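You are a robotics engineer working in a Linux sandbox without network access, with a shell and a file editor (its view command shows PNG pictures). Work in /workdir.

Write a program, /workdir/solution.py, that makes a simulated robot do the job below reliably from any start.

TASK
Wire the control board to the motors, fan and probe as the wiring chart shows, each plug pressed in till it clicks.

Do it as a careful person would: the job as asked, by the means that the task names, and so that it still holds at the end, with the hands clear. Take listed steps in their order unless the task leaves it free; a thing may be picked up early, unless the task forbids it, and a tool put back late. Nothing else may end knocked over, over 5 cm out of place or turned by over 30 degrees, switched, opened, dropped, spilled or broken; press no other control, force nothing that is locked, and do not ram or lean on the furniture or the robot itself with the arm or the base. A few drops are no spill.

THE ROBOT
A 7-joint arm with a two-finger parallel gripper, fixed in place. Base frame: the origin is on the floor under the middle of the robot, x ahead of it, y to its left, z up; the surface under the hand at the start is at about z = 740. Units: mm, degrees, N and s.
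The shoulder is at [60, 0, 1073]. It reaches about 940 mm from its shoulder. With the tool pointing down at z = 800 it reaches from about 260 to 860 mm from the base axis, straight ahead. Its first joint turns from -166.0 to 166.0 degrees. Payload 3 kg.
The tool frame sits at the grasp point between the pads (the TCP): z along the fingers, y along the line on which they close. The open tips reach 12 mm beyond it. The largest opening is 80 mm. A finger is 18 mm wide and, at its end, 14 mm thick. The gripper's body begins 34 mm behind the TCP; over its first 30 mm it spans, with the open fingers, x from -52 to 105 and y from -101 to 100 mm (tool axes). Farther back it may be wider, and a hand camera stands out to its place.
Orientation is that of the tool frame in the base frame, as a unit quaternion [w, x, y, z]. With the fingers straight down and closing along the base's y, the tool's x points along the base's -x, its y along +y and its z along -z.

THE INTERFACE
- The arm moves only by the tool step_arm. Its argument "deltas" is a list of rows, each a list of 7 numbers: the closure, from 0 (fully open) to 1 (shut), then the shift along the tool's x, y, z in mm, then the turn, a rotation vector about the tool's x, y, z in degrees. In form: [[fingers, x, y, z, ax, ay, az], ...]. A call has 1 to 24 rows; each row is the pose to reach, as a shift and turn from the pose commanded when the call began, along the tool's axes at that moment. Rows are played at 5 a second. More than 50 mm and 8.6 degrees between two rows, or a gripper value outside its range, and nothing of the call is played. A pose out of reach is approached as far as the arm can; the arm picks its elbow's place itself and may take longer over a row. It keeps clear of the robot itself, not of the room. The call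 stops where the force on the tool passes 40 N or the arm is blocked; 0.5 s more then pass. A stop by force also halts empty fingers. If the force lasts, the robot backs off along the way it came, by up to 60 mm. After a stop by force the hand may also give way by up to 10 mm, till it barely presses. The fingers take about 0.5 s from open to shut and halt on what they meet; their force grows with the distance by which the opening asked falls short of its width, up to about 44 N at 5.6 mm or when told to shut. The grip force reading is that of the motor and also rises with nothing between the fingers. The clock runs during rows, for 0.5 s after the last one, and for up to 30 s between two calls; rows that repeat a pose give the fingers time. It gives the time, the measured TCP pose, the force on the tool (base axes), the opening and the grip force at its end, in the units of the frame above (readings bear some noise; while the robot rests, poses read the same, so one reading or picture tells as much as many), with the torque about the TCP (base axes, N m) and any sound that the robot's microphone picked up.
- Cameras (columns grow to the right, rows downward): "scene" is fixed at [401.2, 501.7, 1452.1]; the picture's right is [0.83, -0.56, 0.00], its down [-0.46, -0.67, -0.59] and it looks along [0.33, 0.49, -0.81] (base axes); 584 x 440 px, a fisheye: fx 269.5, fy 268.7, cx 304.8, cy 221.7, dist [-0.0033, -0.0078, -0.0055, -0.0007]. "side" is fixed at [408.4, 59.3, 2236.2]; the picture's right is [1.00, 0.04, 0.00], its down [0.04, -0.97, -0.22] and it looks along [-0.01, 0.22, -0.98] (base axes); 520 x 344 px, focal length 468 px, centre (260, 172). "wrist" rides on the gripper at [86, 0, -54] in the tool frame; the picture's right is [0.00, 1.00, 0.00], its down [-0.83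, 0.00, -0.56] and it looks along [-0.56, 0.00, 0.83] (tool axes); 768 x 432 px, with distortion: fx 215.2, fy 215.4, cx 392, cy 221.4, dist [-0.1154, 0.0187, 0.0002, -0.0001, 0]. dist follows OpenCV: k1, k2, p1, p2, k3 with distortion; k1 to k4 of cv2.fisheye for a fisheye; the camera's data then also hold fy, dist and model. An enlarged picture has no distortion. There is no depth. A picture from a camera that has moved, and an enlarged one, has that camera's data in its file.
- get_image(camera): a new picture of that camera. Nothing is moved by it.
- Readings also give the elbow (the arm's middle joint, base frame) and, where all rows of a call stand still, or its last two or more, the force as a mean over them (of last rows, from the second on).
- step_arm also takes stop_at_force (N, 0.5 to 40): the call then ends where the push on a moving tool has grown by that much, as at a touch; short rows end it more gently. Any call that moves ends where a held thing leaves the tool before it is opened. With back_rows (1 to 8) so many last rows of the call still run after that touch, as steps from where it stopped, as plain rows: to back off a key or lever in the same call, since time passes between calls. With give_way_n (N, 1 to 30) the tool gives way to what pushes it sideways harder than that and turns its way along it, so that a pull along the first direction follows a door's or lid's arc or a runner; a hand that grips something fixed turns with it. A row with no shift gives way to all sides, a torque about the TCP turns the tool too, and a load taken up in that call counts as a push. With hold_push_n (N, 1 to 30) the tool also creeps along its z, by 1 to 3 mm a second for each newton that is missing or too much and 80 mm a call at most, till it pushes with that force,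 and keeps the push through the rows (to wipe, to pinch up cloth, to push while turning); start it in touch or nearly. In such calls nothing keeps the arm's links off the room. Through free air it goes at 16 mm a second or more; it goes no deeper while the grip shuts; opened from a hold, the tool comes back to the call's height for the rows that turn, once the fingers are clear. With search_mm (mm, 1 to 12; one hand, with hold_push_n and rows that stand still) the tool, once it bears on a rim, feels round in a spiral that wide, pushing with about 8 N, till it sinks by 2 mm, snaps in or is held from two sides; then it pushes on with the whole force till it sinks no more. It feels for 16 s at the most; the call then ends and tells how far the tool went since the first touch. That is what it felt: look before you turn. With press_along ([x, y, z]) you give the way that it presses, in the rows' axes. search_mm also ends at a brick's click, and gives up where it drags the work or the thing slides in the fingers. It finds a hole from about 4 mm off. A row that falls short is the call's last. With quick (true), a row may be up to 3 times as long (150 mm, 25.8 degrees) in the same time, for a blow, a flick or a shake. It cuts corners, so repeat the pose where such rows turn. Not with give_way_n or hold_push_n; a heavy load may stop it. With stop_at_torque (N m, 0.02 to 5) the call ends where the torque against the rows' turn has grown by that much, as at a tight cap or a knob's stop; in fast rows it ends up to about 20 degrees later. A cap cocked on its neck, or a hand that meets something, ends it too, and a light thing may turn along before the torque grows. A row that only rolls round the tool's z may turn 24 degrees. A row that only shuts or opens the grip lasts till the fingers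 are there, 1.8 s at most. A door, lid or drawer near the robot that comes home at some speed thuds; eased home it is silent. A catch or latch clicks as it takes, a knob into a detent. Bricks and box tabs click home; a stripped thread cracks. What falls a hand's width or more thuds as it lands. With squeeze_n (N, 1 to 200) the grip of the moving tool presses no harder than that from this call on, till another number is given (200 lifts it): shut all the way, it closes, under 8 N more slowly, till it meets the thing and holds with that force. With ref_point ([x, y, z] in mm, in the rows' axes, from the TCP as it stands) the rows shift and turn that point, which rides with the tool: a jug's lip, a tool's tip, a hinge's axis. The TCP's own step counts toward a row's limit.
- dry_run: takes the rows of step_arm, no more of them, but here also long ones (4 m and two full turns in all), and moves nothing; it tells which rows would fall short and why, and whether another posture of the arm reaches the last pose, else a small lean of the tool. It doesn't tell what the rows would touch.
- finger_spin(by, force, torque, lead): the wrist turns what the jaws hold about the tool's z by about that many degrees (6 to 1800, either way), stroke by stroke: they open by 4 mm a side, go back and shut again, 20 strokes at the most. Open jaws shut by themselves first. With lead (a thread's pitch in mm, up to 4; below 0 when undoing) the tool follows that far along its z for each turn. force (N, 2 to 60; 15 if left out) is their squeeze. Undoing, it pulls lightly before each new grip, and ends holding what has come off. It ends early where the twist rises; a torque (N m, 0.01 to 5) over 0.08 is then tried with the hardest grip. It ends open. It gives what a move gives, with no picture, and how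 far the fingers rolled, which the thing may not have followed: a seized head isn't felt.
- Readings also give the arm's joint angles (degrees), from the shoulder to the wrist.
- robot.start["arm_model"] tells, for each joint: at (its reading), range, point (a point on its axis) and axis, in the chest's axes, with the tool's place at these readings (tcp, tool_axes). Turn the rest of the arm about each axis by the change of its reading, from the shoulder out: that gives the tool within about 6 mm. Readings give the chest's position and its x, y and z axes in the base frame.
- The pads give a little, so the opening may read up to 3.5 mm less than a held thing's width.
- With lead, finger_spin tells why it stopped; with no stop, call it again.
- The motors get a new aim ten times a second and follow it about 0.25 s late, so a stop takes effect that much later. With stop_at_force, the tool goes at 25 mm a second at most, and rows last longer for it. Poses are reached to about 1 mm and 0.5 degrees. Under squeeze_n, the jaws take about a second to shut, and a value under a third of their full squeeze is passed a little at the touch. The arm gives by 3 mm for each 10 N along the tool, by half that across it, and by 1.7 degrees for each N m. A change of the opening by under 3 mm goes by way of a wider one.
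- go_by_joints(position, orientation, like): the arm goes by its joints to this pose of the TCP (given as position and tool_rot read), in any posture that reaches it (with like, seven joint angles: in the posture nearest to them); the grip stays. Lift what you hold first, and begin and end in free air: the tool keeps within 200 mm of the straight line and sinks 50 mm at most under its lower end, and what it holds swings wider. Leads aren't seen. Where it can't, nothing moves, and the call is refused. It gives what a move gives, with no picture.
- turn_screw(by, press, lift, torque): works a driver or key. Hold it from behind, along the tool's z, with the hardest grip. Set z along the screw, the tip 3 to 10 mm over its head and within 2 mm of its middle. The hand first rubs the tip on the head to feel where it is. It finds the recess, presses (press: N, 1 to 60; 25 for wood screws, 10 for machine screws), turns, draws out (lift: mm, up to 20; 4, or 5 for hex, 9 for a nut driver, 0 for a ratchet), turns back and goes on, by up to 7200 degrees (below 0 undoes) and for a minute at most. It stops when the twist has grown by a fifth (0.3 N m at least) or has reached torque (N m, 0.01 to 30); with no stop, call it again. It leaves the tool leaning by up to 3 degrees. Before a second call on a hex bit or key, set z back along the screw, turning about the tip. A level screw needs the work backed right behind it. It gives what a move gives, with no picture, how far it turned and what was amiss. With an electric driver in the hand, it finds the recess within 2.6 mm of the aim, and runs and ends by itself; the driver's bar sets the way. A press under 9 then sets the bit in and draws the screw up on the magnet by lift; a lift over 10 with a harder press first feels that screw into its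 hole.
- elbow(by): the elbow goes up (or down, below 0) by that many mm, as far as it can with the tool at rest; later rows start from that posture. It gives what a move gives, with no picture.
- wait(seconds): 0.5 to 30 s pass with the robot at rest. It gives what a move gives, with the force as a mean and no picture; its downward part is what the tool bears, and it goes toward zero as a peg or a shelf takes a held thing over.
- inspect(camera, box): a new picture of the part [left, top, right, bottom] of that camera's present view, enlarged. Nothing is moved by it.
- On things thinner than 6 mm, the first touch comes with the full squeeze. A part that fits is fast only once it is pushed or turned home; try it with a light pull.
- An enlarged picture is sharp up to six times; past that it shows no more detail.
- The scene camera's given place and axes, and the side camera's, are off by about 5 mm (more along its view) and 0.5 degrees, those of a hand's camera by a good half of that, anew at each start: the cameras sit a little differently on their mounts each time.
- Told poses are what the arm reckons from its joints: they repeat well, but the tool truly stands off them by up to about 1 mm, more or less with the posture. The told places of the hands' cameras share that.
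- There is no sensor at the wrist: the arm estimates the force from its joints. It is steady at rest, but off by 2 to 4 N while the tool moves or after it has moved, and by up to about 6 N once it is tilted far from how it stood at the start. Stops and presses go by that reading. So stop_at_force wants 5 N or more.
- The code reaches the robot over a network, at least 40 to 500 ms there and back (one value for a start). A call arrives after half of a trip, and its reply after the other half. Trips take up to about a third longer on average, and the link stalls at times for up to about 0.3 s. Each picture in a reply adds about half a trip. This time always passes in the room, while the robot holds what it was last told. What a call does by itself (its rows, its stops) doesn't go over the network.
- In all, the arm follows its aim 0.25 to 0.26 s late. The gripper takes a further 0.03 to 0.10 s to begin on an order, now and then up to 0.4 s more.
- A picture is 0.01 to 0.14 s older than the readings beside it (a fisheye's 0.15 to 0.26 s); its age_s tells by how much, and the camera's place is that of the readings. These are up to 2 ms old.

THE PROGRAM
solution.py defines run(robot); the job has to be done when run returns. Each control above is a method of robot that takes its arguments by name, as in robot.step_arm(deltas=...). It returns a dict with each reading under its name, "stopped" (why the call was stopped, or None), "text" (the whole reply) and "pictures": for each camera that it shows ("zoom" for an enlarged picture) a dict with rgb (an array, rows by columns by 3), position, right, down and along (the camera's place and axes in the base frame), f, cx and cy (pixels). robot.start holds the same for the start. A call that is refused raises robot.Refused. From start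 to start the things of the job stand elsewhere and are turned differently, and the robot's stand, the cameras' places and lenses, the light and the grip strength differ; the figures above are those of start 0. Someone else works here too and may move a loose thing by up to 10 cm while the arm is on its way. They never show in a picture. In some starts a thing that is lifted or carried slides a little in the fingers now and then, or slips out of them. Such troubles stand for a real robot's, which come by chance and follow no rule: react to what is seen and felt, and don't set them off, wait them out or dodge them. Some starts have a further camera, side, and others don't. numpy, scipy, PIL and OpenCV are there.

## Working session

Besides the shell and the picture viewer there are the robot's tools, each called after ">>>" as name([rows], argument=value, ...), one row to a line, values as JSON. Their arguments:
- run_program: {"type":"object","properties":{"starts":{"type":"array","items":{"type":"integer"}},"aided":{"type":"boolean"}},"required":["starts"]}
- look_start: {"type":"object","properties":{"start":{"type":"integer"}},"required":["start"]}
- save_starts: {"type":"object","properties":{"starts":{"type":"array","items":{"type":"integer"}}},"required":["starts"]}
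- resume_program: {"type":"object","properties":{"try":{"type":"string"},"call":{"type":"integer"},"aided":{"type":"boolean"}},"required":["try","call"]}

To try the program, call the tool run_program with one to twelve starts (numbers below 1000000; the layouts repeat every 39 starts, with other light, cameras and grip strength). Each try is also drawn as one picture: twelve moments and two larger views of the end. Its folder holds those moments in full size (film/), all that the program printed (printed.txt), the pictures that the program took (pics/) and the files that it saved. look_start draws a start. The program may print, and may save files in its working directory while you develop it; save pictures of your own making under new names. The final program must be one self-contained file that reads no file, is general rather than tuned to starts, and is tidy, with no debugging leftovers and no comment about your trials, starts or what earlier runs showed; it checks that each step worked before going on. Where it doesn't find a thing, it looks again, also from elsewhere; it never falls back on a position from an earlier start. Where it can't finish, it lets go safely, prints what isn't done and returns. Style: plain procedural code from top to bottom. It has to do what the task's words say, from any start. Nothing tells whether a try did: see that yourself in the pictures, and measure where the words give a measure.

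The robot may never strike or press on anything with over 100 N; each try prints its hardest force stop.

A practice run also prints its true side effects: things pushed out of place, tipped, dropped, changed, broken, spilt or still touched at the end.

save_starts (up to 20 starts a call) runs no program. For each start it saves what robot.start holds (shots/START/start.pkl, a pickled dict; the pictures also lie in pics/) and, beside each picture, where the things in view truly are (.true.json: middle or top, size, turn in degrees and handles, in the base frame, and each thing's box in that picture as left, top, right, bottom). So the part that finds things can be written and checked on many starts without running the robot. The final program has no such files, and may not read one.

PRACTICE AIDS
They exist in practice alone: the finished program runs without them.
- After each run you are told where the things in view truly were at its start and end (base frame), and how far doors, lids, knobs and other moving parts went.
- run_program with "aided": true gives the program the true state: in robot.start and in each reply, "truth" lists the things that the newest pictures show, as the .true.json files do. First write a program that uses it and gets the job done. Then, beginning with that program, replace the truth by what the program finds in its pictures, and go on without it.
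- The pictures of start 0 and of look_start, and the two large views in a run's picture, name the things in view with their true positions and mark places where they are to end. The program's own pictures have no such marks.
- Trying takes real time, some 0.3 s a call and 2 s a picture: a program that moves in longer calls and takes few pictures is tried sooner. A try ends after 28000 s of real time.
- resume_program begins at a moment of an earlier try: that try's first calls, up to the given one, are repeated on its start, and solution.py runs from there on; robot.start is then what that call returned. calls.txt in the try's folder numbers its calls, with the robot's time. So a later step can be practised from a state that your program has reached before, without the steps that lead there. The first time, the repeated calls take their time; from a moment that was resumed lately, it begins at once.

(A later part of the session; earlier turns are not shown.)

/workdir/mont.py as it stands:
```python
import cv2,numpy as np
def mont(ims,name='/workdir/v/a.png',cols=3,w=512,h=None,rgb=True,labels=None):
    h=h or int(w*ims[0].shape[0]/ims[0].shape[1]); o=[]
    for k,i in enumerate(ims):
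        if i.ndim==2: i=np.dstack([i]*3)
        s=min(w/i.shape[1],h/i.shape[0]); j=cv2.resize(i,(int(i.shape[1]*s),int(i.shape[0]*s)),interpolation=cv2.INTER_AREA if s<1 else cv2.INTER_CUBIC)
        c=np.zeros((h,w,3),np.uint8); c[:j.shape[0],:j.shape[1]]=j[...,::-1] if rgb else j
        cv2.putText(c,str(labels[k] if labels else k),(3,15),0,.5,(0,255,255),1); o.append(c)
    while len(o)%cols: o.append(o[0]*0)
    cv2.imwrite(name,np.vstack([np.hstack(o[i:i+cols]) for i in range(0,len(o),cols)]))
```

```bash
cd /workdir && sed -n 1,420p solution.py
```

```text
"""Wire the control board to the motors, the fan and the probe as the wiring chart shows.

The hand camera finds the sockets of the board and of the rail that carries the devices, and reads the chart and the
labels. Each lead is then plugged in at the rail, laid out, picked up by its other plug and plugged in at the board.
A plug counts once it is heard to click, and all sockets are looked at before the job ends.
"""
import cv2
import numpy as np
from scipy import ndimage
from scipy.optimize import least_squares, linear_sum_assignment
from scipy.sparse.csgraph import dijkstra
from scipy.spatial import cKDTree
from scipy.spatial.transform import Rotation

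UP = np.array([0.0, 0.0, 1.0])
TABLE_Z = 740.0

# The parts, in mm. A frame is (origin, axes); for the board and the rail, x runs to the right and y away
# from the robot, and the origin lies amid the row of socket mouths.
BOARD_MOUTH_Z, RAIL_MOUTH_Z = 28.0, 36.0
BOARD_SOCKETS = {"X": (-45, 0), "Y": (-15, 0), "Z": (15, 0), "FEED": (45, 0), "FAN": (-58, -40), "PROBE": (58, -40)}
PLUG_WIDTH = {"X": 15, "Y": 15, "Z": 15, "FEED": 15, "FAN": 11, "PROBE": 13}
NAMES = list(BOARD_SOCKETS)
ENDS = [(name, part) for name in NAMES for part in ("rail", "board")]
PLUG_THICKNESS = 10
LEAD_REACH = 235
LEAD_HUES = np.array([3, 20, 46, 134, 220, 272])
ROUNDING = 0.8
PAD_GIVE = 0.9
ARM_GIVE = 0.15
RAIL_SOCKETS = ((-180, 11), (-108, 15), (-36, 15), (36, 15), (108, 15), (180, 13))
LEANS = {"rail": (25, 15, 35, 45), "board": (45, 48, 51), "table": (15, 0, 30)}
HAND_BOXES = (((-20, -101, -50), (20, 101, -34)), ((-32, -103, -105), (32, 103, -45)), ((-52, -15, -90), (-20, 15, -46)),
              ((70, -15, -85), (106, 15, -49)), ((30, -15, -105), (106, 15, -65)), ((-55, -55, -260), (55, 55, -105)))
CHART_VIEWS = ((0, 25, 420), (70, 34, 400), (-70, 34, 400), (0, 18, 470))
PRESSES = ((18, 4), (20, 0), (24, 7))
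ATTEMPTS_PER_LEAD = 14

state = {}


class Trouble(Exception):
    """A step did not work out."""


# ---------------------------------------------------------------- geometry

def unit(v):
    v = np.asarray(v, float)
    return v / np.maximum(np.linalg.norm(v, axis=-1, keepdims=True), 1e-9)


def length(v):
    return np.linalg.norm(v, axis=-1)


def turned(rotvec):
    return Rotation.from_rotvec(rotvec, degrees=True).as_matrix()


def turn_of(axes):
    return Rotation.from_matrix(axes).as_rotvec(degrees=True)


def bearing(v):
    return float(np.degrees(np.arctan2(v[1], v[0])))


def toward(angle):
    return np.array([np.cos(np.radians(angle)), np.sin(np.radians(angle)), 0.0])


def wrapped(angle):
    return (angle + 180) % 360 - 180


def out_of(frame, points):
    return frame[0] + np.asarray(points, float) @ frame[1].T


def into(frame, points):
    return (np.asarray(points, float) - frame[0]) @ frame[1]


def chained(outer, inner):
    return out_of(outer, inner[0]), outer[1] @ inner[1]


def inverse(frame):
    return -frame[0] @ frame[1], frame[1].T


def shifted(frame, by):
    return frame[0] + by, frame[1]


def at_level(frame, z):
    return np.r_[frame[0][:2], z], frame[1]


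def between(a, b, share):
    return a[0] + (b[0] - a[0]) * share, a[1] @ turned(turn_of(a[1].T @ b[1]) * share)


def apart(a, b, shifts, turn):
    """Whether two frames differ by more than the shifts along the first one's axes, or by more than the turn."""
    return length(into(a, b[0]) / shifts) > 1 or length(turn_of(a[1].T @ b[1])) > turn


def tool_axes(heading, pitch):
    """The hand camera looks toward the heading; a positive pitch swings the fingers that way too."""
    return turned(UP * heading) @ turned([0, 180 - pitch, 0])


def grid(*ranges):
    return np.stack(np.meshgrid(*ranges, indexing="ij"), -1).astype(float)


# ---------------------------------------------------------------- cameras

def camera_of(picture, mount_error=None):
    """The camera's frame; the hand camera's is reckoned from the tool, with its calibration."""
    axes = np.array([picture["right"], picture["down"], picture["along"]]).T
    if "tool" not in picture:
        return np.array(picture["position"], float), axes
    error = state["mount_error"] if mount_error is None else mount_error
    return chained((picture["tool"][0], axes), (state["mount"][0] @ state["mount"][1] + error[:3], turned(error[3:6])))


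def project(picture, points, camera=None):
    """Pixels of points in the base frame; what lies behind the lens falls far outside the picture."""
    seen = into(camera or camera_of(picture), points)
    flat = seen[..., :2] / np.maximum(seen[..., 2:], 1e-3)
    r = length(flat)[..., None] + 1e-9
    k = picture.get("dist")
    if picture.get("model") == "fisheye":
        t = np.arctan(r)
        flat = flat * t * (1 + k[0] * t ** 2 + k[1] * t ** 4 + k[2] * t ** 6 + k[3] * t ** 8) / r
    elif k is not None:
        r = np.minimum(r, 5)
        flat = flat * (1 + k[0] * r ** 2 + k[1] * r ** 4 + k[4] * r ** 6)
    pixels = flat * [picture["f"], picture.get("fy", picture["f"])] + [picture["cx"], picture["cy"]]
    return np.where(seen[..., 2:] > 1, np.clip(pixels, -9999, 9999), -9999)


def ray_through(picture, pixel):
    """The direction in which a pixel of an enlarged picture lies."""
    return unit(camera_of(picture)[1] @ np.r_[(pixel - [picture["cx"], picture["cy"]]) / picture["f"], 1])


def in_view(picture, pixels, rim=1):
    rows, columns = picture["rgb"].shape[:2]
    return ((pixels >= rim) & (pixels <= np.array([columns, rows]) - 1 - rim)).all(-1)


def sample(image, pixels):
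    return ndimage.map_coordinates(np.asarray(image, np.float32), [pixels[..., 1], pixels[..., 0]], order=1)


def unwarp(picture, points):
    pixels = project(picture, points).astype(np.float32)
    return cv2.remap(picture["rgb"], pixels[..., 0], pixels[..., 1], cv2.INTER_LINEAR)


def blurred(image, sigma):
    return cv2.GaussianBlur(np.asarray(image, np.float32), (0, 0), sigma)


def photo(robot, points=None):
    """A picture from the hand: the whole view, or enlarged around the points."""
    if points is None:
        return dict(listen(robot.get_image(camera="wrist"))["pictures"]["wrist"], tool=tool_pose())
    lens = state["lens"]
    size = np.array(lens["rgb"].shape[1::-1])
    pixels = np.clip(project(lens, np.reshape(points, (-1, 3)), chained(tool_pose(), state["mount"])), 0, size)
    half = size / 2 * np.clip((np.ptp(pixels, axis=0) / size).max(), 1 / 6, 1)
    middle = np.clip((pixels.min(0) + pixels.max(0)) / 2, half, size - half)
    box = [int(v) for v in np.r_[middle - half, middle + half]]
    return dict(listen(robot.inspect(camera="wrist", box=box))["pictures"]["zoom"], tool=tool_pose())


def around(point, reach):
    return point + np.vstack([np.eye(3), -np.eye(3)]) * reach


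def view_pose(target, heading, pitch, distance):
    """The tool pose that has the target well in view, beside the fingers."""
    axes = tool_axes(heading, pitch)
    return target - axes @ (state["mount"][0] + unit([-0.45, 0, 0.89]) * distance), axes


# ---------------------------------------------------------------- the arm

def arm_poses(angles):
    """For rows of joint angles: the tool's places and axes, and the joints' places and axes."""
    model = state["arm"]
    axes = np.tile(np.eye(3), (len(angles), 1, 1))
    offset = np.tile(state["chest"], (len(angles), 1))
    places, ways = [], []
    for turn, point, way in zip(np.radians(angles - model["at"]).T, np.array(model["point"]), unit(model["axis"])):
        places.append(axes @ point + offset)
        ways.append(axes @ way)
        cross, turn = np.cross(np.eye(3), way), turn[:, None, None]
        axes = axes @ (np.eye(3) + np.sin(turn) * cross + (1 - np.cos(turn)) * (cross @ cross))
        offset = places[-1] - axes @ point
    return axes @ model["tcp"] + offset, axes @ np.transpose(model["tool_axes"]), np.stack(places, 1), np.stack(ways, 1)


def jacobians(tcp, places, ways):
    return np.concatenate([np.cross(ways, tcp[:, None] - places) / 300, ways], 2).transpose(0, 2, 1)


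def locking(angles, tcp, places, ways):
    """A cost for postures that leave the tool a way in which it can hardly move; the force reading fails there."""
    jacobian = jacobians(tcp, places, ways)
    freedom = np.trace(np.linalg.inv(jacobian @ jacobian.transpose(0, 2, 1) + 1e-6 * np.eye(6)), axis1=1, axis2=2) ** -0.5
    return (0.055 / freedom) ** 2 + (angles[:, 3] > 70) * (0.11 / freedom) ** 4


def joint_room(angles):
    limits = np.array(state["arm"]["range"])
    return np.minimum(angles - limits[:, 0], limits[:, 1] - angles).min(-1)


def solve_arm(pose, angles, slack):
    """Joint angles that reach the pose, sought from each row: within the limits, the elbow up and off the mast."""
    for _ in range(20):
        tcp, axes, places, ways = arm_poses(angles)
        miss = np.c_[(pose[0] - tcp) / 300, np.radians(turn_of(pose[1] @ axes.transpose(0, 2, 1)))]
        if np.abs(miss).max() < 3e-4:
            break
        jacobian = jacobians(tcp, places, ways)
        square = jacobian @ jacobian.transpose(0, 2, 1) + 1e-3 * np.eye(6)
        step = np.degrees(jacobian.transpose(0, 2, 1) @ np.linalg.solve(square, miss[..., None]))[..., 0]
        angles = angles + step * np.minimum(1, 25 / np.abs(step).max(1, keepdims=True).clip(1e-9))
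    middle = np.mean(state["arm"]["range"], 1)
    angles = wrapped(angles - middle) + middle
    x, y, z = places[:, 3].T + 3 * slack
    upright = (z > TABLE_Z + 280) & (x > np.where(y > 0, -70, -150)) & (np.abs(angles[:, 2]) < 95 + slack)
    unfolded = (angles[:, 3] > 30) & (angles[:, 3] < 165 + slack)
    return angles[(np.abs(miss).max(1) < 2e-3) & (joint_room(angles) > 3 - slack) & upright & unfolded]


def postures(pose):
    """An even spread of the postures that reach the pose, and how awkward each is."""
    azimuth, chance = bearing(pose[0] - state["chest"]), np.random.default_rng(0)
    angles = solve_arm(pose, chance.uniform([azimuth - 90, -10, -70, 50, -160, -20, -200],
                                            [azimuth + 90, 80, 70, 150, 160, 100, 110], (100, 7)), 20)
    if len(angles):
        angles = solve_arm(pose, chance.choice(angles, 300) + chance.normal(0, 20, (300, 7)), 0)
    if not len(angles):
        return angles, np.zeros(0)
    tcp, _, places, ways = arm_poses(angles)
    behind = np.maximum(0, np.where(places[:, 3, 1] > 0, 100, 20) - places[:, 3, 0])
    cost = (12 / joint_room(angles)) ** 2 + locking(angles, tcp, places, ways) + (angles[:, 2] / 80) ** 2 + (behind / 90) ** 2
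    kept = []
    for k in np.argsort(cost):
        if length(angles[kept] - angles[k]).min(initial=99) > 13:
            kept.append(k)
    return angles[kept], cost[kept]


def strain(pose):
    """How awkward the best posture for the pose is; 99 where there is none."""
    return postures(pose)[1].min(initial=99)


def move_costs(a, b, first, second, usual):
    """For each pair of postures at two poses: a cost for the joints' travel, and for straying near the table."""
    change = second - first[:, None]
    usual += 0.15 * length(b[0] - a[0]) + 0.4 * length(turn_of(a[1].T @ b[1]))
    cost = 0.5 + (length(change) / usual) ** 2
    for share in (0.2, 0.5, 0.8):
        place, axes = between(a, b, share)
        angles = (first[:, None] + change * share).reshape(-1, 7)
        tcp, tool, places, ways = arm_poses(angles)
        cost += locking(angles, tcp, places, ways).reshape(cost.shape) / 3
        stray = length((tcp - place) * [1, 1, 2]) + 60 * length(tool[:, 2] - axes[2])
        cost += (stray.reshape(cost.shape) / (20 + 0.5 * max(0, place[2] - TABLE_Z - 80))) ** 4
    return cost


def plan_moves(poses, later=()):
    """The smoothest run of postures from here through the poses and the later ones; clear of the table, the arm
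    may change its posture on the spot. Returns the (pose, posture) steps, without the later ones."""
    stops = [tool_pose(), tool_pose(), *poses, *later]
    layers = [(joint_angles()[None], 0)] + [postures(pose) for pose in stops[1:]]
    layer_of = np.concatenate([np.full(len(layer[0]), k) for k, layer in enumerate(layers)])
    links = [(0, 2)] + [(k - 1, k) for k in range(1, len(stops))]
    links += [(k, k) for k in range(1, len(stops)) if stops[k][0][2] > TABLE_Z + 65]
    graph = np.zeros((len(layer_of), len(layer_of)))
    for a, b in links:
        costs = move_costs(stops[a], stops[b], layers[a][0], layers[b][0], 150 if a < b == 2 else 60)
        graph[np.ix_(layer_of == a, layer_of == b)] = costs + layers[b][1]
    total, previous = dijkstra(graph, indices=0, return_predecessors=True)
    total[layer_of < len(stops) - 1] = np.inf
    angles, node, steps = np.vstack([layer[0] for layer in layers]), total.argmin(), []
    while node > 0:
        if layer_of[node] < len(poses) + 2:
            steps.insert(0, (stops[layer_of[node]], angles[node]))
        node = previous[node]
    return steps


def listen(reply):
    """Keep the sounds. Once a plug has popped out, none counts as felt home any more."""
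    heard = str(reply.get("heard", ""))
    state["heard"] += heard
    if "pop" in heard:
        state["felt"].clear()
    return reply


def note(reply):
    state["reply"] = listen(reply)
    if state["held"] and abs(held_width() - state["held"]["width"]) > 1.5:
        state["held"] = None
        raise Trouble("the lead slipped from the fingers")
    return reply


def tool_pose():
    reply = state["reply"]
    return np.array(reply["position"], float), Rotation.from_quat(np.roll(reply["tool_rot"], -1)).as_matrix()


def joint_angles():
    return np.array(state["reply"]["joint angles"], float)


def swing_to(robot, pose, posture, splits=3):
    """One move by the joints. Where the arm finds no way, it is made in halves, and a short one in a straight line."""
    orientation = np.roll(Rotation.from_matrix(pose[1]).as_quat(), 1)
    try:
        note(robot.go_by_joints(position=pose[0].tolist(), orientation=orientation.tolist(), like=posture.tolist()))
    except robot.Refused:
        if splits and np.abs(posture - joint_angles()).max() > 35:
            halfway = (posture + joint_angles()) / 2
            tcp, axes, _, _ = arm_poses(halfway[None])
            swing_to(robot, (tcp[0], axes[0]), halfway, splits - 1)
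            swing_to(robot, pose, posture, splits - 1)
        else:
            glide(robot, [pose])
    if apart(pose, tool_pose(), 15, 15):
        raise Trouble("the arm was stopped on its way")


def follow(robot, poses, later=()):
    """Go through the poses by the joints, in postures that suit the later ones too."""
    steps = plan_moves(poses, later)
    if not steps:
        raise Trouble("a place is out of reach")
    for pose, posture in steps:
        swing_to(robot, pose, posture)


def glide(robot, poses, step=35.0, **options):
    """Move in straight lines through the poses. False where the arm was stopped on the way."""
    here, path = tool_pose(), []
    for a, b in zip([here] + poses, poses):
        count = int(max(length(b[0] - a[0]) / step, length(turn_of(a[1].T @ b[1])) / 7)) + 1
        path += [between(a, b, (k + 1) / count) for k in range(count)]
    for first in range(0, len(path), 24):
        part = path[first:first + 24]
        rows = [[state["closure"], *into(here, place).tolist(), *turn_of(here[1].T @ axes).tolist()] for place, axes in part]
        if note(robot.step_arm(deltas=rows, **options))["stopped"]:
            return False
        here = part[-1]
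    return True


def glide_freely(robot, poses, step):
    if not glide(robot, poses, step):
        raise Trouble("the hand was stopped on its way")


def set_fingers(robot, opening, squeeze=200):
    state["closure"] = 1 - opening / 80
    note(robot.step_arm(deltas=[[state["closure"], 0, 0, 0, 0, 0, 0]] * 2, squeeze_n=squeeze))


def held_width():
    return state["reply"]["gripper_width"] + PAD_GIVE


def go_look(robot, target, heading, pitch, distance):
    """Bring the camera to bear on the target, from a flatter angle where the arm is too short."""
    outward = bearing(target - state["chest"])
    for way, lean in ((heading, 0), (heading, 12), (outward, 12), (outward, 25), (outward, 40)):
        pose = view_pose(target, way, pitch + lean, distance)
        if strain(pose) < 10:
            return follow(robot, [pose])
    raise Trouble("no view of the place")


# ---------------------------------------------------------------- the board and the rail

def mouths_of(part):
    """(frame, plug width) of each socket: x along the mouth, z out of it."""
    if part == "board":
        return [((np.array([x, y, 0.0]), np.eye(3)), PLUG_WIDTH[name]) for name, (x, y) in BOARD_SOCKETS.items()]
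    return [((np.array([x, 0.0, 0.0]), turned([90, 0, 0])), width) for x, width in RAIL_SOCKETS]


def board_guesses(picture):
    """Green patches of about the board's size, as (misfit, frame)."""
    cells = grid(np.arange(-300, 950, 2.5), np.arange(-950, 950, 2.5), [TABLE_Z + 18])[:, :, 0]
    red, green, blue = unwarp(picture, cells).astype(np.float32).transpose(2, 0, 1) + 1
    mask = (green > 1.35 * red) & (green > 1.1 * blue) & (blue > 0.9 * red) & (green > 25)
    mask = cv2.morphologyEx(mask.astype(np.uint8), cv2.MORPH_CLOSE, np.ones((5, 5)))
    guesses = []
    for outline in cv2.findContours(mask, cv2.RETR_EXTERNAL, cv2.CHAIN_APPROX_SIMPLE)[0]:
        corners = cells[outline[:, 0, 1], outline[:, 0, 0], :2].astype(np.float32)
        (x, y), (long, short), angle = cv2.minAreaRect(corners)
        if long < short:
            long, short, angle = short, long, angle + 90
        if toward(angle + 90)[:2] @ [x, y] < 0:
            angle += 180
        misfit = abs(long - 150) + abs(short - 95)
        if misfit < 70:
```

>>> run_program(starts=[498,499,500,501,502,503,504,505,506,507,508,509])

```text
start 498: the program ran to its end; ended at 644 s after 415 calls; force stops 0; side effects: none; picture: runs/065_start498/film.png
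truly, at the start (base frame, mm): yellow lead middle [650.0, 56.0, 742.0]; yellow plug middle [545.0, 146.0, 745.0], turned 49.0 degrees; yellow plug middle [755.0, -34.0, 745.0], turned -131.0 degrees; green lead middle [271.0, 461.0, 744.0]; green plug middle [154.0, 535.0, 745.0], turned 56.0 degrees; green plug middle [391.0, 390.0, 745.0], turned -124.0 degrees; blue lead middle [315.0, 436.0, 742.0]; blue plug middle [233.0, 547.0, 745.0], turned 46.0 degrees; blue plug middle [398.0, 325.0, 745.0], turned -139.0 degrees; purple lead middle [587.0, 204.0, 742.0]; purple plug middle [458.0, 255.0, 745.0], turned 69.0 degrees; purple plug middle [716.0, 154.0, 745.0], turned -111.0 degrees; red lead middle [759.0, 186.0, 742.0]; red plug middle [660.0, 283.0, 745.0], turned 45.0 degrees; red plug middle [855.0, 86.0, 745.0], turned -135.0 degrees; orange lead middle [397.0, 625.0, 742.0]
truly, at the end (base frame, mm): yellow lead middle [533.0, 414.0, 796.0]; yellow plug middle [593.0, 475.0, 776.0], turned -45.0 degrees; yellow plug middle [506.0, 400.0, 775.0], turned 135.0 degrees; green lead middle [509.0, 426.0, 788.0]; green plug middle [543.0, 526.0, 776.0], turned -45.0 degrees; green plug middle [526.0, 378.0, 775.0], turned 135.0 degrees; blue lead middle [597.0, 338.0, 784.0]; blue plug middle [695.0, 373.0, 776.0], turned -45.0 degrees; blue plug middle [547.0, 357.0, 776.0], turned 135.0 degrees; purple lead middle [588.0, 354.0, 785.0]; purple plug middle [570.0, 337.0, 775.0], turned 135.0 degrees; purple plug middle [644.0, 424.0, 776.0], turned -45.0 degrees; red lead middle [478.0, 461.0, 781.0]; red plug middle [469.0, 381.0, 775.0], turned 135.0 degrees; red plug middle [492.0, 577.0, 776.0], turned -45.0 degrees; orange lead middle [632.0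, 305.0, 777.0]
All twelve plugs clicked home.

start 499: the program ran to its end; ended at 714 s after 408 calls; force stops 0; side effects: none; picture: runs/065_start499/film.png
truly, at the start (base frame, mm): yellow lead middle [520.0, 86.0, 742.0]; yellow plug middle [398.0, 151.0, 745.0], turned 62.0 degrees; yellow plug middle [642.0, 20.0, 745.0], turned -118.0 degrees; green lead middle [142.0, 485.0, 742.0]; green plug middle [50.0, 589.0, 745.0], turned 43.0 degrees; green plug middle [238.0, 385.0, 745.0], turned -137.0 degrees; blue lead middle [193.0, 549.0, 742.0]; blue plug middle [132.0, 673.0, 745.0], turned 27.0 degrees; blue plug middle [259.0, 427.0, 745.0], turned -153.0 degrees; purple lead middle [577.0, 119.0, 742.0]; purple plug middle [450.0, 174.0, 745.0], turned 67.0 degrees; purple plug middle [705.0, 65.0, 745.0], turned -113.0 degrees; red lead middle [658.0, 195.0, 742.0]; red plug middle [546.0, 277.0, 745.0], turned 53.0 degrees; red plug middle [768.0, 110.0, 745.0], turned -127.0 degrees; orange lead middle [348.0, 524.0, 742.0]
truly, at the end (base frame, mm): yellow lead middle [443.0, 371.0, 789.0]; yellow plug middle [400.0, 365.0, 775.0], turned 135.0 degrees; yellow plug middle [488.0, 439.0, 776.0], turned -45.0 degrees; green lead middle [404.0, 392.0, 789.0]; green plug middle [420.0, 343.0, 775.0], turned 135.0 degrees; green plug middle [437.0, 490.0, 776.0], turned -45.0 degrees; blue lead middle [489.0, 307.0, 788.0]; blue plug middle [442.0, 322.0, 775.0], turned 135.0 degrees; blue plug middle [589.0, 338.0, 776.0], turned -45.0 degrees; purple lead middle [468.0, 340.0, 787.0]; purple plug middle [538.0, 389.0, 776.0], turned -45.0 degrees; purple plug middle [464.0, 301.0, 775.0], turned 135.0 degrees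; red lead middle [371.0, 426.0, 781.0]; red plug middle [362.0, 346.0, 775.0], turned 136.0 degrees; red plug middle [386.0, 541.0, 776.0], turned -45.0 degrees; orange lead middle [524.0, 274.0, 779.0]
All twelve plugs clicked home.

start 500: the program ran to its end; ended at 869 s after 444 calls; force stops 0; side effects: none; picture: runs/065_start500/film.png
truly, at the start (base frame, mm): yellow lead middle [668.0, 196.0, 745.0]; yellow plug middle [542.0, 252.0, 745.0], turned 60.0 degrees; yellow plug middle [799.0, 152.0, 745.0], turned -105.0 degrees; green lead middle [300.0, 525.0, 742.0]; green plug middle [247.0, 653.0, 745.0], turned 23.0 degrees; green plug middle [357.0, 399.0, 745.0], turned -157.0 degrees; blue lead middle [237.0, 499.0, 742.0]; blue plug middle [170.0, 620.0, 745.0], turned 30.0 degrees; blue plug middle [309.0, 381.0, 745.0], turned -150.0 degrees; purple lead middle [676.0, 238.0, 743.0]; purple plug middle [631.0, 369.0, 745.0], turned 21.0 degrees; purple plug middle [718.0, 105.0, 745.0], turned -163.0 degrees; red lead middle [711.0, 153.0, 742.0]; red plug middle [648.0, 276.0, 745.0], turned 24.0 degrees; red plug middle [772.0, 29.0, 745.0], turned -153.0 degrees; orange lead middle [290.0, 656.0, 742.0]
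truly, at the end (base frame, mm): yellow lead middle [500.0, 445.0, 794.0]; yellow plug middle [558.0, 510.0, 776.0], turned -45.0 degrees; yellow plug middle [470.0, 435.0, 775.0], turned 136.0 degrees; green lead middle [473.0, 463.0, 790.0]; green plug middle [507.0, 561.0, 776.0], turned -45.0 degrees; green plug middle [491.0, 414.0, 775.0], turned 135.0 degrees; blue lead middle [568.0, 362.0, 778.0]; blue plug middle [512.0, 392.0, 775.0], turned 135.0 degrees; blue plug middle [660.0, 408.0, 776.0], turned -45.0 degrees; purple lead middle [553.0, 388.0, 783.0]; purple plug middle [535.0, 372.0, 775.0], turned 135.0 degrees; purple plug middle [609.0, 459.0, 776.0], turned -45.0 degrees; red lead middle [441.0, 497.0, 782.0]; red plug middle [433.0, 416.0, 775.0], turned 135.0 degrees; red plug middle [456.0, 612.0, 777.0], turned -45.0 degrees; orange lead middle [594.0, 345.0, 779.0]
All twelve plugs clicked home.

start 501: the program ran to its end; ended at 664 s after 440 calls; force stops 0; side effects: none; picture: runs/065_start501/film.png
truly, at the start (base frame, mm): yellow lead middle [572.0, 112.0, 742.0]; yellow plug middle [476.0, 212.0, 745.0], turned 43.0 degrees; yellow plug middle [667.0, 11.0, 745.0], turned -136.0 degrees; green lead middle [240.0, 459.0, 742.0]; green plug middle [158.0, 571.0, 745.0], turned 37.0 degrees; green plug middle [325.0, 350.0, 745.0], turned -143.0 degrees; blue lead middle [336.0, 606.0, 742.0]; blue plug middle [281.0, 733.0, 745.0], turned 24.0 degrees; blue plug middle [395.0, 481.0, 745.0], turned -156.0 degrees; purple lead middle [694.0, 276.0, 743.0]; purple plug middle [628.0, 398.0, 745.0], turned 31.0 degrees; purple plug middle [753.0, 151.0, 745.0], turned -158.0 degrees; red lead middle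 [780.0, 160.0, 742.0]; red plug middle [667.0, 241.0, 745.0], turned 53.0 degrees; red plug middle [890.0, 76.0, 745.0], turned -127.0 degrees; orange lead middle [438.0, 585.0, 742.0]
truly, at the end (base frame, mm): yellow lead middle [544.0, 411.0, 792.0]; yellow plug middle [506.0, 400.0, 775.0], turned 135.0 degrees; yellow plug middle [593.0, 475.0, 776.0], turned -45.0 degrees; green lead middle [511.0, 428.0, 788.0]; green plug middle [527.0, 379.0, 775.0], turned 138.0 degrees; green plug middle [543.0, 526.0, 776.0], turned -45.0 degrees; blue lead middle [594.0, 342.0, 789.0]; blue plug middle [547.0, 357.0, 775.0], turned 135.0 degrees; blue plug middle [696.0, 373.0, 776.0], turned -45.0 degrees; purple lead middle [574.0, 371.0, 789.0]; purple plug middle [570.0, 337.0, 775.0], turned 135.0 degrees; purple plug middle [644.0, 424.0, 776.0], turned -45.0 degrees; red lead middle [472.0, 461.0, 780.0]; red plug middle [468.0, 380.0, 775.0], turned 135.0 degrees; red plug middle [492.0, 577.0, 776.0], turned -45.0 degrees; orange lead middle [631.0, 308.0, 777.0]
All twelve plugs clicked home.

start 502: the program ran to its end; ended at 708 s after 426 calls; force stops 0; side effects: none; picture: runs/065_start502/film.png
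truly, at the start (base frame, mm): yellow lead middle [568.0, 128.0, 742.0]; yellow plug middle [454.0, 208.0, 745.0], turned 55.0 degrees; yellow plug middle [681.0, 49.0, 745.0], turned -125.0 degrees; green lead middle [141.0, 450.0, 742.0]; green plug middle [68.0, 568.0, 745.0], turned 33.0 degrees; green plug middle [218.0, 335.0, 745.0], turned -147.0 degrees; blue lead middle [217.0, 640.0, 743.0]; blue plug middle [135.0, 752.0, 745.0], turned 40.0 degrees; blue plug middle [282.0, 519.0, 745.0], turned -162.0 degrees; purple lead middle [524.0, 187.0, 742.0]; purple plug middle [421.0, 279.0, 745.0], turned 48.0 degrees; purple plug middle [628.0, 95.0, 745.0], turned -132.0 degrees; red lead middle [609.0, 202.0, 742.0]; red plug middle [490.0, 273.0, 745.0], turned 58.0 degrees; red plug middle [726.0, 127.0, 745.0], turned -122.0 degrees; orange lead middle [250.0, 591.0, 742.0]
truly, at the end (base frame, mm): yellow lead middle [355.0, 441.0, 784.0]; yellow plug middle [329.0, 436.0, 774.0], turned 135.0 degrees; yellow plug middle [417.0, 510.0, 776.0], turned -45.0 degrees; green lead middle [340.0, 464.0, 791.0]; green plug middle [366.0, 561.0, 776.0], turned -45.0 degrees; green plug middle [349.0, 413.0, 776.0], turned 135.0 degrees; blue lead middle [419.0, 376.0, 785.0]; blue plug middle [519.0, 408.0, 776.0], turned -45.0 degrees; blue plug middle [371.0, 392.0, 775.0], turned 135.0 degrees; purple lead middle [406.0, 400.0, 797.0]; purple plug middle [393.0, 372.0, 775.0], turned 135.0 degrees; purple plug middle [468.0, 459.0, 776.0], turned -45.0 degrees; red lead middle [301.0, 496.0, 779.0]; red plug middle [292.0, 416.0, 775.0], turned 135.0 degrees; red plug middle [315.0, 612.0, 775.0], turned -45.0 degrees; orange lead middle [453.0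, 345.0, 781.0]
All twelve plugs clicked home.

start 503: the program ran to its end; ended at 817 s after 543 calls; force stops 0; side effects: none; picture: runs/065_start503/film.png
truly, at the start (base frame, mm): yellow lead middle [728.0, 112.0, 742.0]; yellow plug middle [596.0, 153.0, 745.0], turned 73.0 degrees; yellow plug middle [861.0, 71.0, 745.0], turned -107.0 degrees; green lead middle [298.0, 390.0, 742.0]; green plug middle [211.0, 499.0, 745.0], turned 40.0 degrees; green plug middle [388.0, 285.0, 745.0], turned -140.0 degrees; blue lead middle [299.0, 572.0, 742.0]; blue plug middle [192.0, 660.0, 745.0], turned 52.0 degrees; blue plug middle [409.0, 488.0, 745.0], turned -128.0 degrees; purple lead middle [813.0, 207.0, 742.0]; purple plug middle [698.0, 284.0, 745.0], turned 57.0 degrees; purple plug middle [929.0, 131.0, 745.0], turned -123.0 degrees; red lead middle [791.0, 154.0, 742.0]; red plug middle [670.0, 220.0, 745.0], turned 60.0 degrees; red plug middle [910.0, 83.0, 745.0], turned -120.0 degrees; orange lead middle [332.0, 604.0, 742.0]
truly, at the end (base frame, mm): yellow lead middle [531.0, 418.0, 797.0]; yellow plug middle [594.0, 475.0, 776.0], turned -45.0 degrees; yellow plug middle [506.0, 400.0, 775.0], turned 135.0 degrees; green lead middle [506.0, 429.0, 789.0]; green plug middle [543.0, 526.0, 776.0], turned -45.0 degrees; green plug middle [526.0, 378.0, 776.0], turned 135.0 degrees; blue lead middle [597.0, 339.0, 784.0]; blue plug middle [547.0, 357.0, 776.0], turned 135.0 degrees; blue plug middle [695.0, 373.0, 776.0], turned -45.0 degrees; purple lead middle [591.0, 366.0, 799.0]; purple plug middle [644.0, 424.0, 776.0], turned -46.0 degrees; purple plug middle [571.0, 336.0, 775.0], turned 136.0 degrees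; red lead middle [477.0, 463.0, 782.0]; red plug middle [492.0, 577.0, 776.0], turned -45.0 degrees; red plug middle [469.0, 381.0, 775.0], turned 135.0 degrees; orange lead middle [631.0, 309.0, 777.0]
All twelve plugs clicked home.

start 504: the program ran to its end; ended at 960 s after 554 calls; force stops 0; side effects: none; picture: runs/065_start504/film.png
truly, at the start (base frame, mm): yellow lead middle [583.0, 170.0, 742.0]; yellow plug middle [468.0, 246.0, 745.0], turned 56.0 degrees; yellow plug middle [699.0, 93.0, 745.0], turned -124.0 degrees; green lead middle [311.0, 427.0, 742.0]; green plug middle [248.0, 551.0, 745.0], turned 28.0 degrees; green plug middle [378.0, 306.0, 745.0], turned -152.0 degrees; blue lead middle [325.0, 608.0, 742.0]; blue plug middle [267.0, 734.0, 745.0], turned 26.0 degrees; blue plug middle [388.0, 485.0, 745.0], turned -154.0 degrees; purple lead middle [718.0, 304.0, 742.0]; purple plug middle [627.0, 408.0, 745.0], turned 41.0 degrees; purple plug middle [810.0, 200.0, 745.0], turned -139.0 degrees; red lead middle [704.0, 364.0, 742.0]; red plug middle [599.0, 455.0, 745.0], turned 48.0 degrees; red plug middle [806.0, 270.0, 745.0], turned -132.0 degrees; orange lead middle [413.0, 664.0, 742.0]
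truly, at the end (base frame, mm): yellow lead middle [509.0, 445.0, 792.0]; yellow plug middle [471.0, 435.0, 775.0], turned 135.0 degrees; yellow plug middle [558.0, 510.0, 776.0], turned -45.0 degrees; green lead middle [477.0, 462.0, 791.0]; green plug middle [507.0, 561.0, 776.0], turned -45.0 degrees; green plug middle [491.0, 413.0, 775.0], turned 135.0 degrees; blue lead middle [557.0, 378.0, 784.0]; blue plug middle [512.0, 392.0, 776.0], turned 135.0 degrees; blue plug middle [660.0, 408.0, 776.0], turned -45.0 degrees; purple lead middle [542.0, 405.0, 791.0]; purple plug middle [535.0, 371.0, 775.0], turned 135.0 degrees; purple plug middle [609.0, 459.0, 776.0], turned -45.0 degrees; red lead middle [433.0, 512.0, 784.0]; red plug middle [456.0, 612.0, 776.0], turned -45.0 degrees; red plug middle [433.0, 416.0, 775.0], turned 135.0 degrees; orange lead middle [596.0, 342.0, 778.0]
Setback: the plug lies on its side
Setback: the plug lies on its side
All twelve plugs clicked home.

start 505: the program ran to its end; ended at 674 s after 412 calls; force stops 0; side effects: none; picture: runs/065_start505/film.png
truly, at the start (base frame, mm): yellow lead middle [452.0, 109.0, 742.0]; yellow plug middle [352.0, 205.0, 745.0], turned 46.0 degrees; yellow plug middle [551.0, 12.0, 745.0], turned -134.0 degrees; green lead middle [49.0, 541.0, 742.0]; green plug middle [-15.0, 664.0, 745.0], turned 28.0 degrees; green plug middle [117.0, 420.0, 745.0], turned -152.0 degrees; blue lead middle [203.0, 588.0, 742.0]; blue plug middle [83.0, 657.0, 745.0], turned 61.0 degrees; blue plug middle [326.0, 524.0, 745.0], turned -119.0 degrees; purple lead middle [497.0, 171.0, 742.0]; purple plug middle [422.0, 287.0, 745.0], turned 33.0 degrees; purple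 plug middle [572.0, 55.0, 745.0], turned -147.0 degrees; red lead middle [625.0, 237.0, 742.0]; red plug middle [513.0, 318.0, 745.0], turned 53.0 degrees; red plug middle [735.0, 153.0, 745.0], turned -127.0 degrees; orange lead middle [172.0, 663.0, 742.0]
truly, at the end (base frame, mm): yellow lead middle [372.0, 444.0, 787.0]; yellow plug middle [329.0, 435.0, 775.0], turned 135.0 degrees; yellow plug middle [417.0, 510.0, 776.0], turned -45.0 degrees; green lead middle [333.0, 461.0, 789.0]; green plug middle [349.0, 413.0, 775.0], turned 135.0 degrees; green plug middle [366.0, 561.0, 776.0], turned -45.0 degrees; blue lead middle [421.0, 373.0, 786.0]; blue plug middle [518.0, 408.0, 776.0], turned -45.0 degrees; blue plug middle [370.0, 392.0, 775.0], turned 135.0 degrees; purple lead middle [410.0, 396.0, 798.0]; purple plug middle [393.0, 372.0, 775.0], turned 135.0 degrees; purple plug middle [468.0, 459.0, 776.0], turned -45.0 degrees; red lead middle [302.0, 496.0, 780.0]; red plug middle [292.0, 416.0, 775.0], turned 135.0 degrees; red plug middle [315.0, 612.0, 776.0], turned -45.0 degrees; orange lead middle [453.0, 345.0, 779.0]
All twelve plugs clicked home.

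start 506: the program ran to its end; ended at 641 s after 412 calls; force stops 0; side effects: none; picture: runs/065_start506/film.png
truly, at the start (base frame, mm): yellow lead middle [489.0, -216.0, 742.0]; yellow plug middle [444.0, -84.0, 745.0], turned 19.0 degrees; yellow plug middle [534.0, -346.0, 745.0], turned -161.0 degrees; green lead middle [397.0, 388.0, 742.0]; green plug middle [404.0, 527.0, 745.0], turned -2.0 degrees; green plug middle [394.0, 250.0, 745.0], turned 178.0 degrees; blue lead middle [459.0, 285.0, 742.0]; blue plug middle [528.0, 406.0, 745.0], turned -29.0 degrees; blue plug middle [394.0, 163.0, 745.0], turned 151.0 degrees; purple lead middle [513.0, -176.0, 743.0]; purple plug middle [560.0, -46.0, 745.0], turned -19.0 degrees; purple plug middle [467.0, -307.0, 745.0], turned 161.0 degrees; red lead middle [581.0, -162.0, 742.0]; red plug middle [602.0, -25.0, 745.0], turned -10.0 degrees; red plug middle [556.0, -298.0, 745.0], turned 170.0 degrees; orange lead middle [606.0, 338.0, 742.0]
truly, at the end (base frame, mm): yellow lead middle [570.0, 113.0, 795.0]; yellow plug middle [655.0, 116.0, 776.0], turned -90.0 degrees; yellow plug middle [541.0, 125.0, 775.0], turned 91.0 degrees; green lead middle [561.0, 142.0, 788.0]; green plug middle [539.0, 95.0, 775.0], turned 90.0 degrees; green plug middle [655.0, 188.0, 776.0], turned -90.0 degrees; blue lead middle [562.0, 21.0, 793.0]; blue plug middle [655.0, -28.0, 776.0], turned -90.0 degrees; blue plug middle [539.0, 65.0, 775.0], turned 90.0 degrees; purple lead middle [568.0, 53.0, 792.0]; purple plug middle [541.0, 35.0, 775.0], turned 90.0 degrees; purple plug middle [655.0, 44.0, 776.0], turned -90.0 degrees; red lead middle [564.0, 188.0, 783.0]; red plug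 middle [501.0, 138.0, 775.0], turned 91.0 degrees; red plug middle [655.0, 260.0, 776.0], turned -90.0 degrees; orange lead middle [563.0, -27.0, 783.0]
All twelve plugs clicked home.

start 507: the program ran to its end; ended at 779 s after 407 calls; force stops 0; side effects: none; picture: runs/065_start507/film.png
truly, at the start (base frame, mm): yellow lead middle [748.0, 181.0, 742.0]; yellow plug middle [620.0, 235.0, 745.0], turned 67.0 degrees; yellow plug middle [875.0, 127.0, 745.0], turned -114.0 degrees; green lead middle [243.0, 562.0, 742.0]; green plug middle [130.0, 643.0, 745.0], turned 55.0 degrees; green plug middle [359.0, 486.0, 745.0], turned -125.0 degrees; blue lead middle [336.0, 613.0, 742.0]; blue plug middle [212.0, 675.0, 745.0], turned 64.0 degrees; blue plug middle [462.0, 555.0, 745.0], turned -116.0 degrees; purple lead middle [759.0, 262.0, 744.0]; purple plug middle [715.0, 393.0, 745.0], turned 13.0 degrees; purple plug middle [809.0, 133.0, 745.0], turned -161.0 degrees; red lead middle [766.0, 320.0, 742.0]; red plug middle [669.0, 418.0, 745.0], turned 38.0 degrees; red plug middle [863.0, 222.0, 745.0], turned -137.0 degrees; orange lead middle [424.0, 682.0, 742.0]
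truly, at the end (base frame, mm): yellow lead middle [532.0, 487.0, 796.0]; yellow plug middle [594.0, 545.0, 776.0], turned -45.0 degrees; yellow plug middle [506.0, 471.0, 775.0], turned 135.0 degrees; green lead middle [510.0, 497.0, 789.0]; green plug middle [526.0, 448.0, 775.0], turned 135.0 degrees; green plug middle [543.0, 596.0, 776.0], turned -45.0 degrees; blue lead middle [598.0, 409.0, 787.0]; blue plug middle [695.0, 444.0, 776.0], turned -45.0 degrees; blue plug middle [547.0, 427.0, 775.0], turned 135.0 degrees; purple lead middle [587.0, 431.0, 797.0]; purple plug middle [570.0, 407.0, 774.0], turned 136.0 degrees; purple plug middle [644.0, 495.0, 776.0], turned -45.0 degrees; red lead middle [479.0, 532.0, 780.0]; red plug middle [469.0, 452.0, 775.0], turned 135.0 degrees; red plug middle [492.0, 647.0, 776.0], turned -45.0 degrees; orange lead middle [631.0, 379.0, 777.0]
All twelve plugs clicked home.

start 508: the program ran to its end; ended at 695 s after 412 calls; force stops 0; side effects: none; picture: runs/065_start508/film.png
truly, at the start (base frame, mm): yellow lead middle [571.0, 156.0, 742.0]; yellow plug middle [476.0, 256.0, 745.0], turned 44.0 degrees; yellow plug middle [666.0, 55.0, 745.0], turned -136.0 degrees; green lead middle [295.0, 504.0, 742.0]; green plug middle [241.0, 632.0, 745.0], turned 24.0 degrees; green plug middle [354.0, 379.0, 745.0], turned -156.0 degrees; blue lead middle [179.0, 564.0, 742.0]; blue plug middle [112.0, 685.0, 745.0], turned 30.0 degrees; blue plug middle [251.0, 446.0, 745.0], turned -150.0 degrees; purple lead middle [652.0, 234.0, 742.0]; purple plug middle [566.0, 342.0, 745.0], turned 39.0 degrees; purple plug middle [740.0, 127.0, 745.0], turned -141.0 degrees; red lead middle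 [705.0, 214.0, 742.0]; red plug middle [611.0, 316.0, 745.0], turned 42.0 degrees; orange lead middle [283.0, 707.0, 742.0]; orange plug middle [194.0, 813.0, 745.0], turned 39.0 degrees
truly, at the end (base frame, mm): yellow lead middle [464.0, 484.0, 795.0]; yellow plug middle [523.0, 546.0, 776.0], turned -45.0 degrees; yellow plug middle [435.0, 471.0, 775.0], turned 135.0 degrees; green lead middle [435.0, 501.0, 789.0]; green plug middle [472.0, 597.0, 776.0], turned -45.0 degrees; green plug middle [456.0, 448.0, 776.0], turned 135.0 degrees; blue lead middle [526.0, 410.0, 777.0]; blue plug middle [477.0, 427.0, 776.0], turned 135.0 degrees; blue plug middle [625.0, 444.0, 776.0], turned -45.0 degrees; purple lead middle [502.0, 448.0, 785.0]; purple plug middle [499.0, 407.0, 775.0], turned 136.0 degrees; purple plug middle [574.0, 495.0, 776.0], turned -45.0 degrees; red lead middle [407.0, 533.0, 785.0]; red plug middle [398.0, 452.0, 774.0], turned 135.0 degrees; red plug middle [421.0, 647.0, 776.0], turned -45.0 degrees; orange lead middle [562.0, 373.0, 781.0]
All twelve plugs clicked home.

start 509: the program ran to its end; ended at 769 s after 405 calls; force stops 0; side effects: none; picture: runs/065_start509/film.png
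truly, at the start (base frame, mm): yellow lead middle [602.0, 165.0, 742.0]; yellow plug middle [542.0, 290.0, 745.0], turned 26.0 degrees; yellow plug middle [662.0, 40.0, 745.0], turned -154.0 degrees; green lead middle [75.0, 559.0, 742.0]; green plug middle [-5.0, 672.0, 745.0], turned 36.0 degrees; green plug middle [159.0, 449.0, 745.0], turned -144.0 degrees; blue lead middle [297.0, 566.0, 742.0]; blue plug middle [173.0, 628.0, 745.0], turned 65.0 degrees; blue plug middle [424.0, 509.0, 745.0], turned -115.0 degrees; purple lead middle [480.0, 175.0, 742.0]; purple plug middle [365.0, 253.0, 745.0], turned 56.0 degrees; purple plug middle [595.0, 98.0, 745.0], turned -124.0 degrees; red lead middle [660.0, 312.0, 742.0]; red plug middle [563.0, 410.0, 745.0], turned 44.0 degrees; red plug middle [755.0, 211.0, 745.0], turned -136.0 degrees; orange lead middle [275.0, 705.0, 742.0]
truly, at the end (base frame, mm): yellow lead middle [392.0, 487.0, 796.0]; yellow plug middle [452.0, 546.0, 776.0], turned -45.0 degrees; yellow plug middle [365.0, 471.0, 775.0], turned 135.0 degrees; green lead middle [368.0, 497.0, 790.0]; green plug middle [385.0, 448.0, 775.0], turned 135.0 degrees; green plug middle [401.0, 596.0, 776.0], turned -45.0 degrees; blue lead middle [457.0, 409.0, 787.0]; blue plug middle [554.0, 443.0, 776.0], turned -45.0 degrees; blue plug middle [406.0, 427.0, 775.0], turned 135.0 degrees; purple lead middle [430.0, 445.0, 787.0]; purple plug middle [429.0, 407.0, 775.0], turned 135.0 degrees; purple plug middle [503.0, 495.0, 776.0], turned -46.0 degrees; red lead middle [337.0, 531.0, 780.0]; red plug middle [327.0, 452.0, 775.0], turned 135.0 degrees; red plug middle [350.0, 647.0, 776.0], turned -45.0 degrees; orange lead middle [488.0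, 380.0, 781.0]
All twelve plugs clicked home.
```

```bash
cd /workdir && python t42.py 065 && cat t42.py
```

```text
import glob,sys,cv2,numpy as np
from mont import *
ims=[];lab=[]
for r in sorted(glob.glob('runs/'+sys.argv[1]+'*')):
    fs=sorted(glob.glob(r+'/pics/*_zoom.png'),key=lambda f:int(f.split('/')[-1].split('_')[0]))
    for f in (fs[-4],fs[-1]): ims.append(cv2.imread(f)); lab.append(r[-3:])
mont(ims,cols=4,w=440,rgb=False,labels=lab)
```

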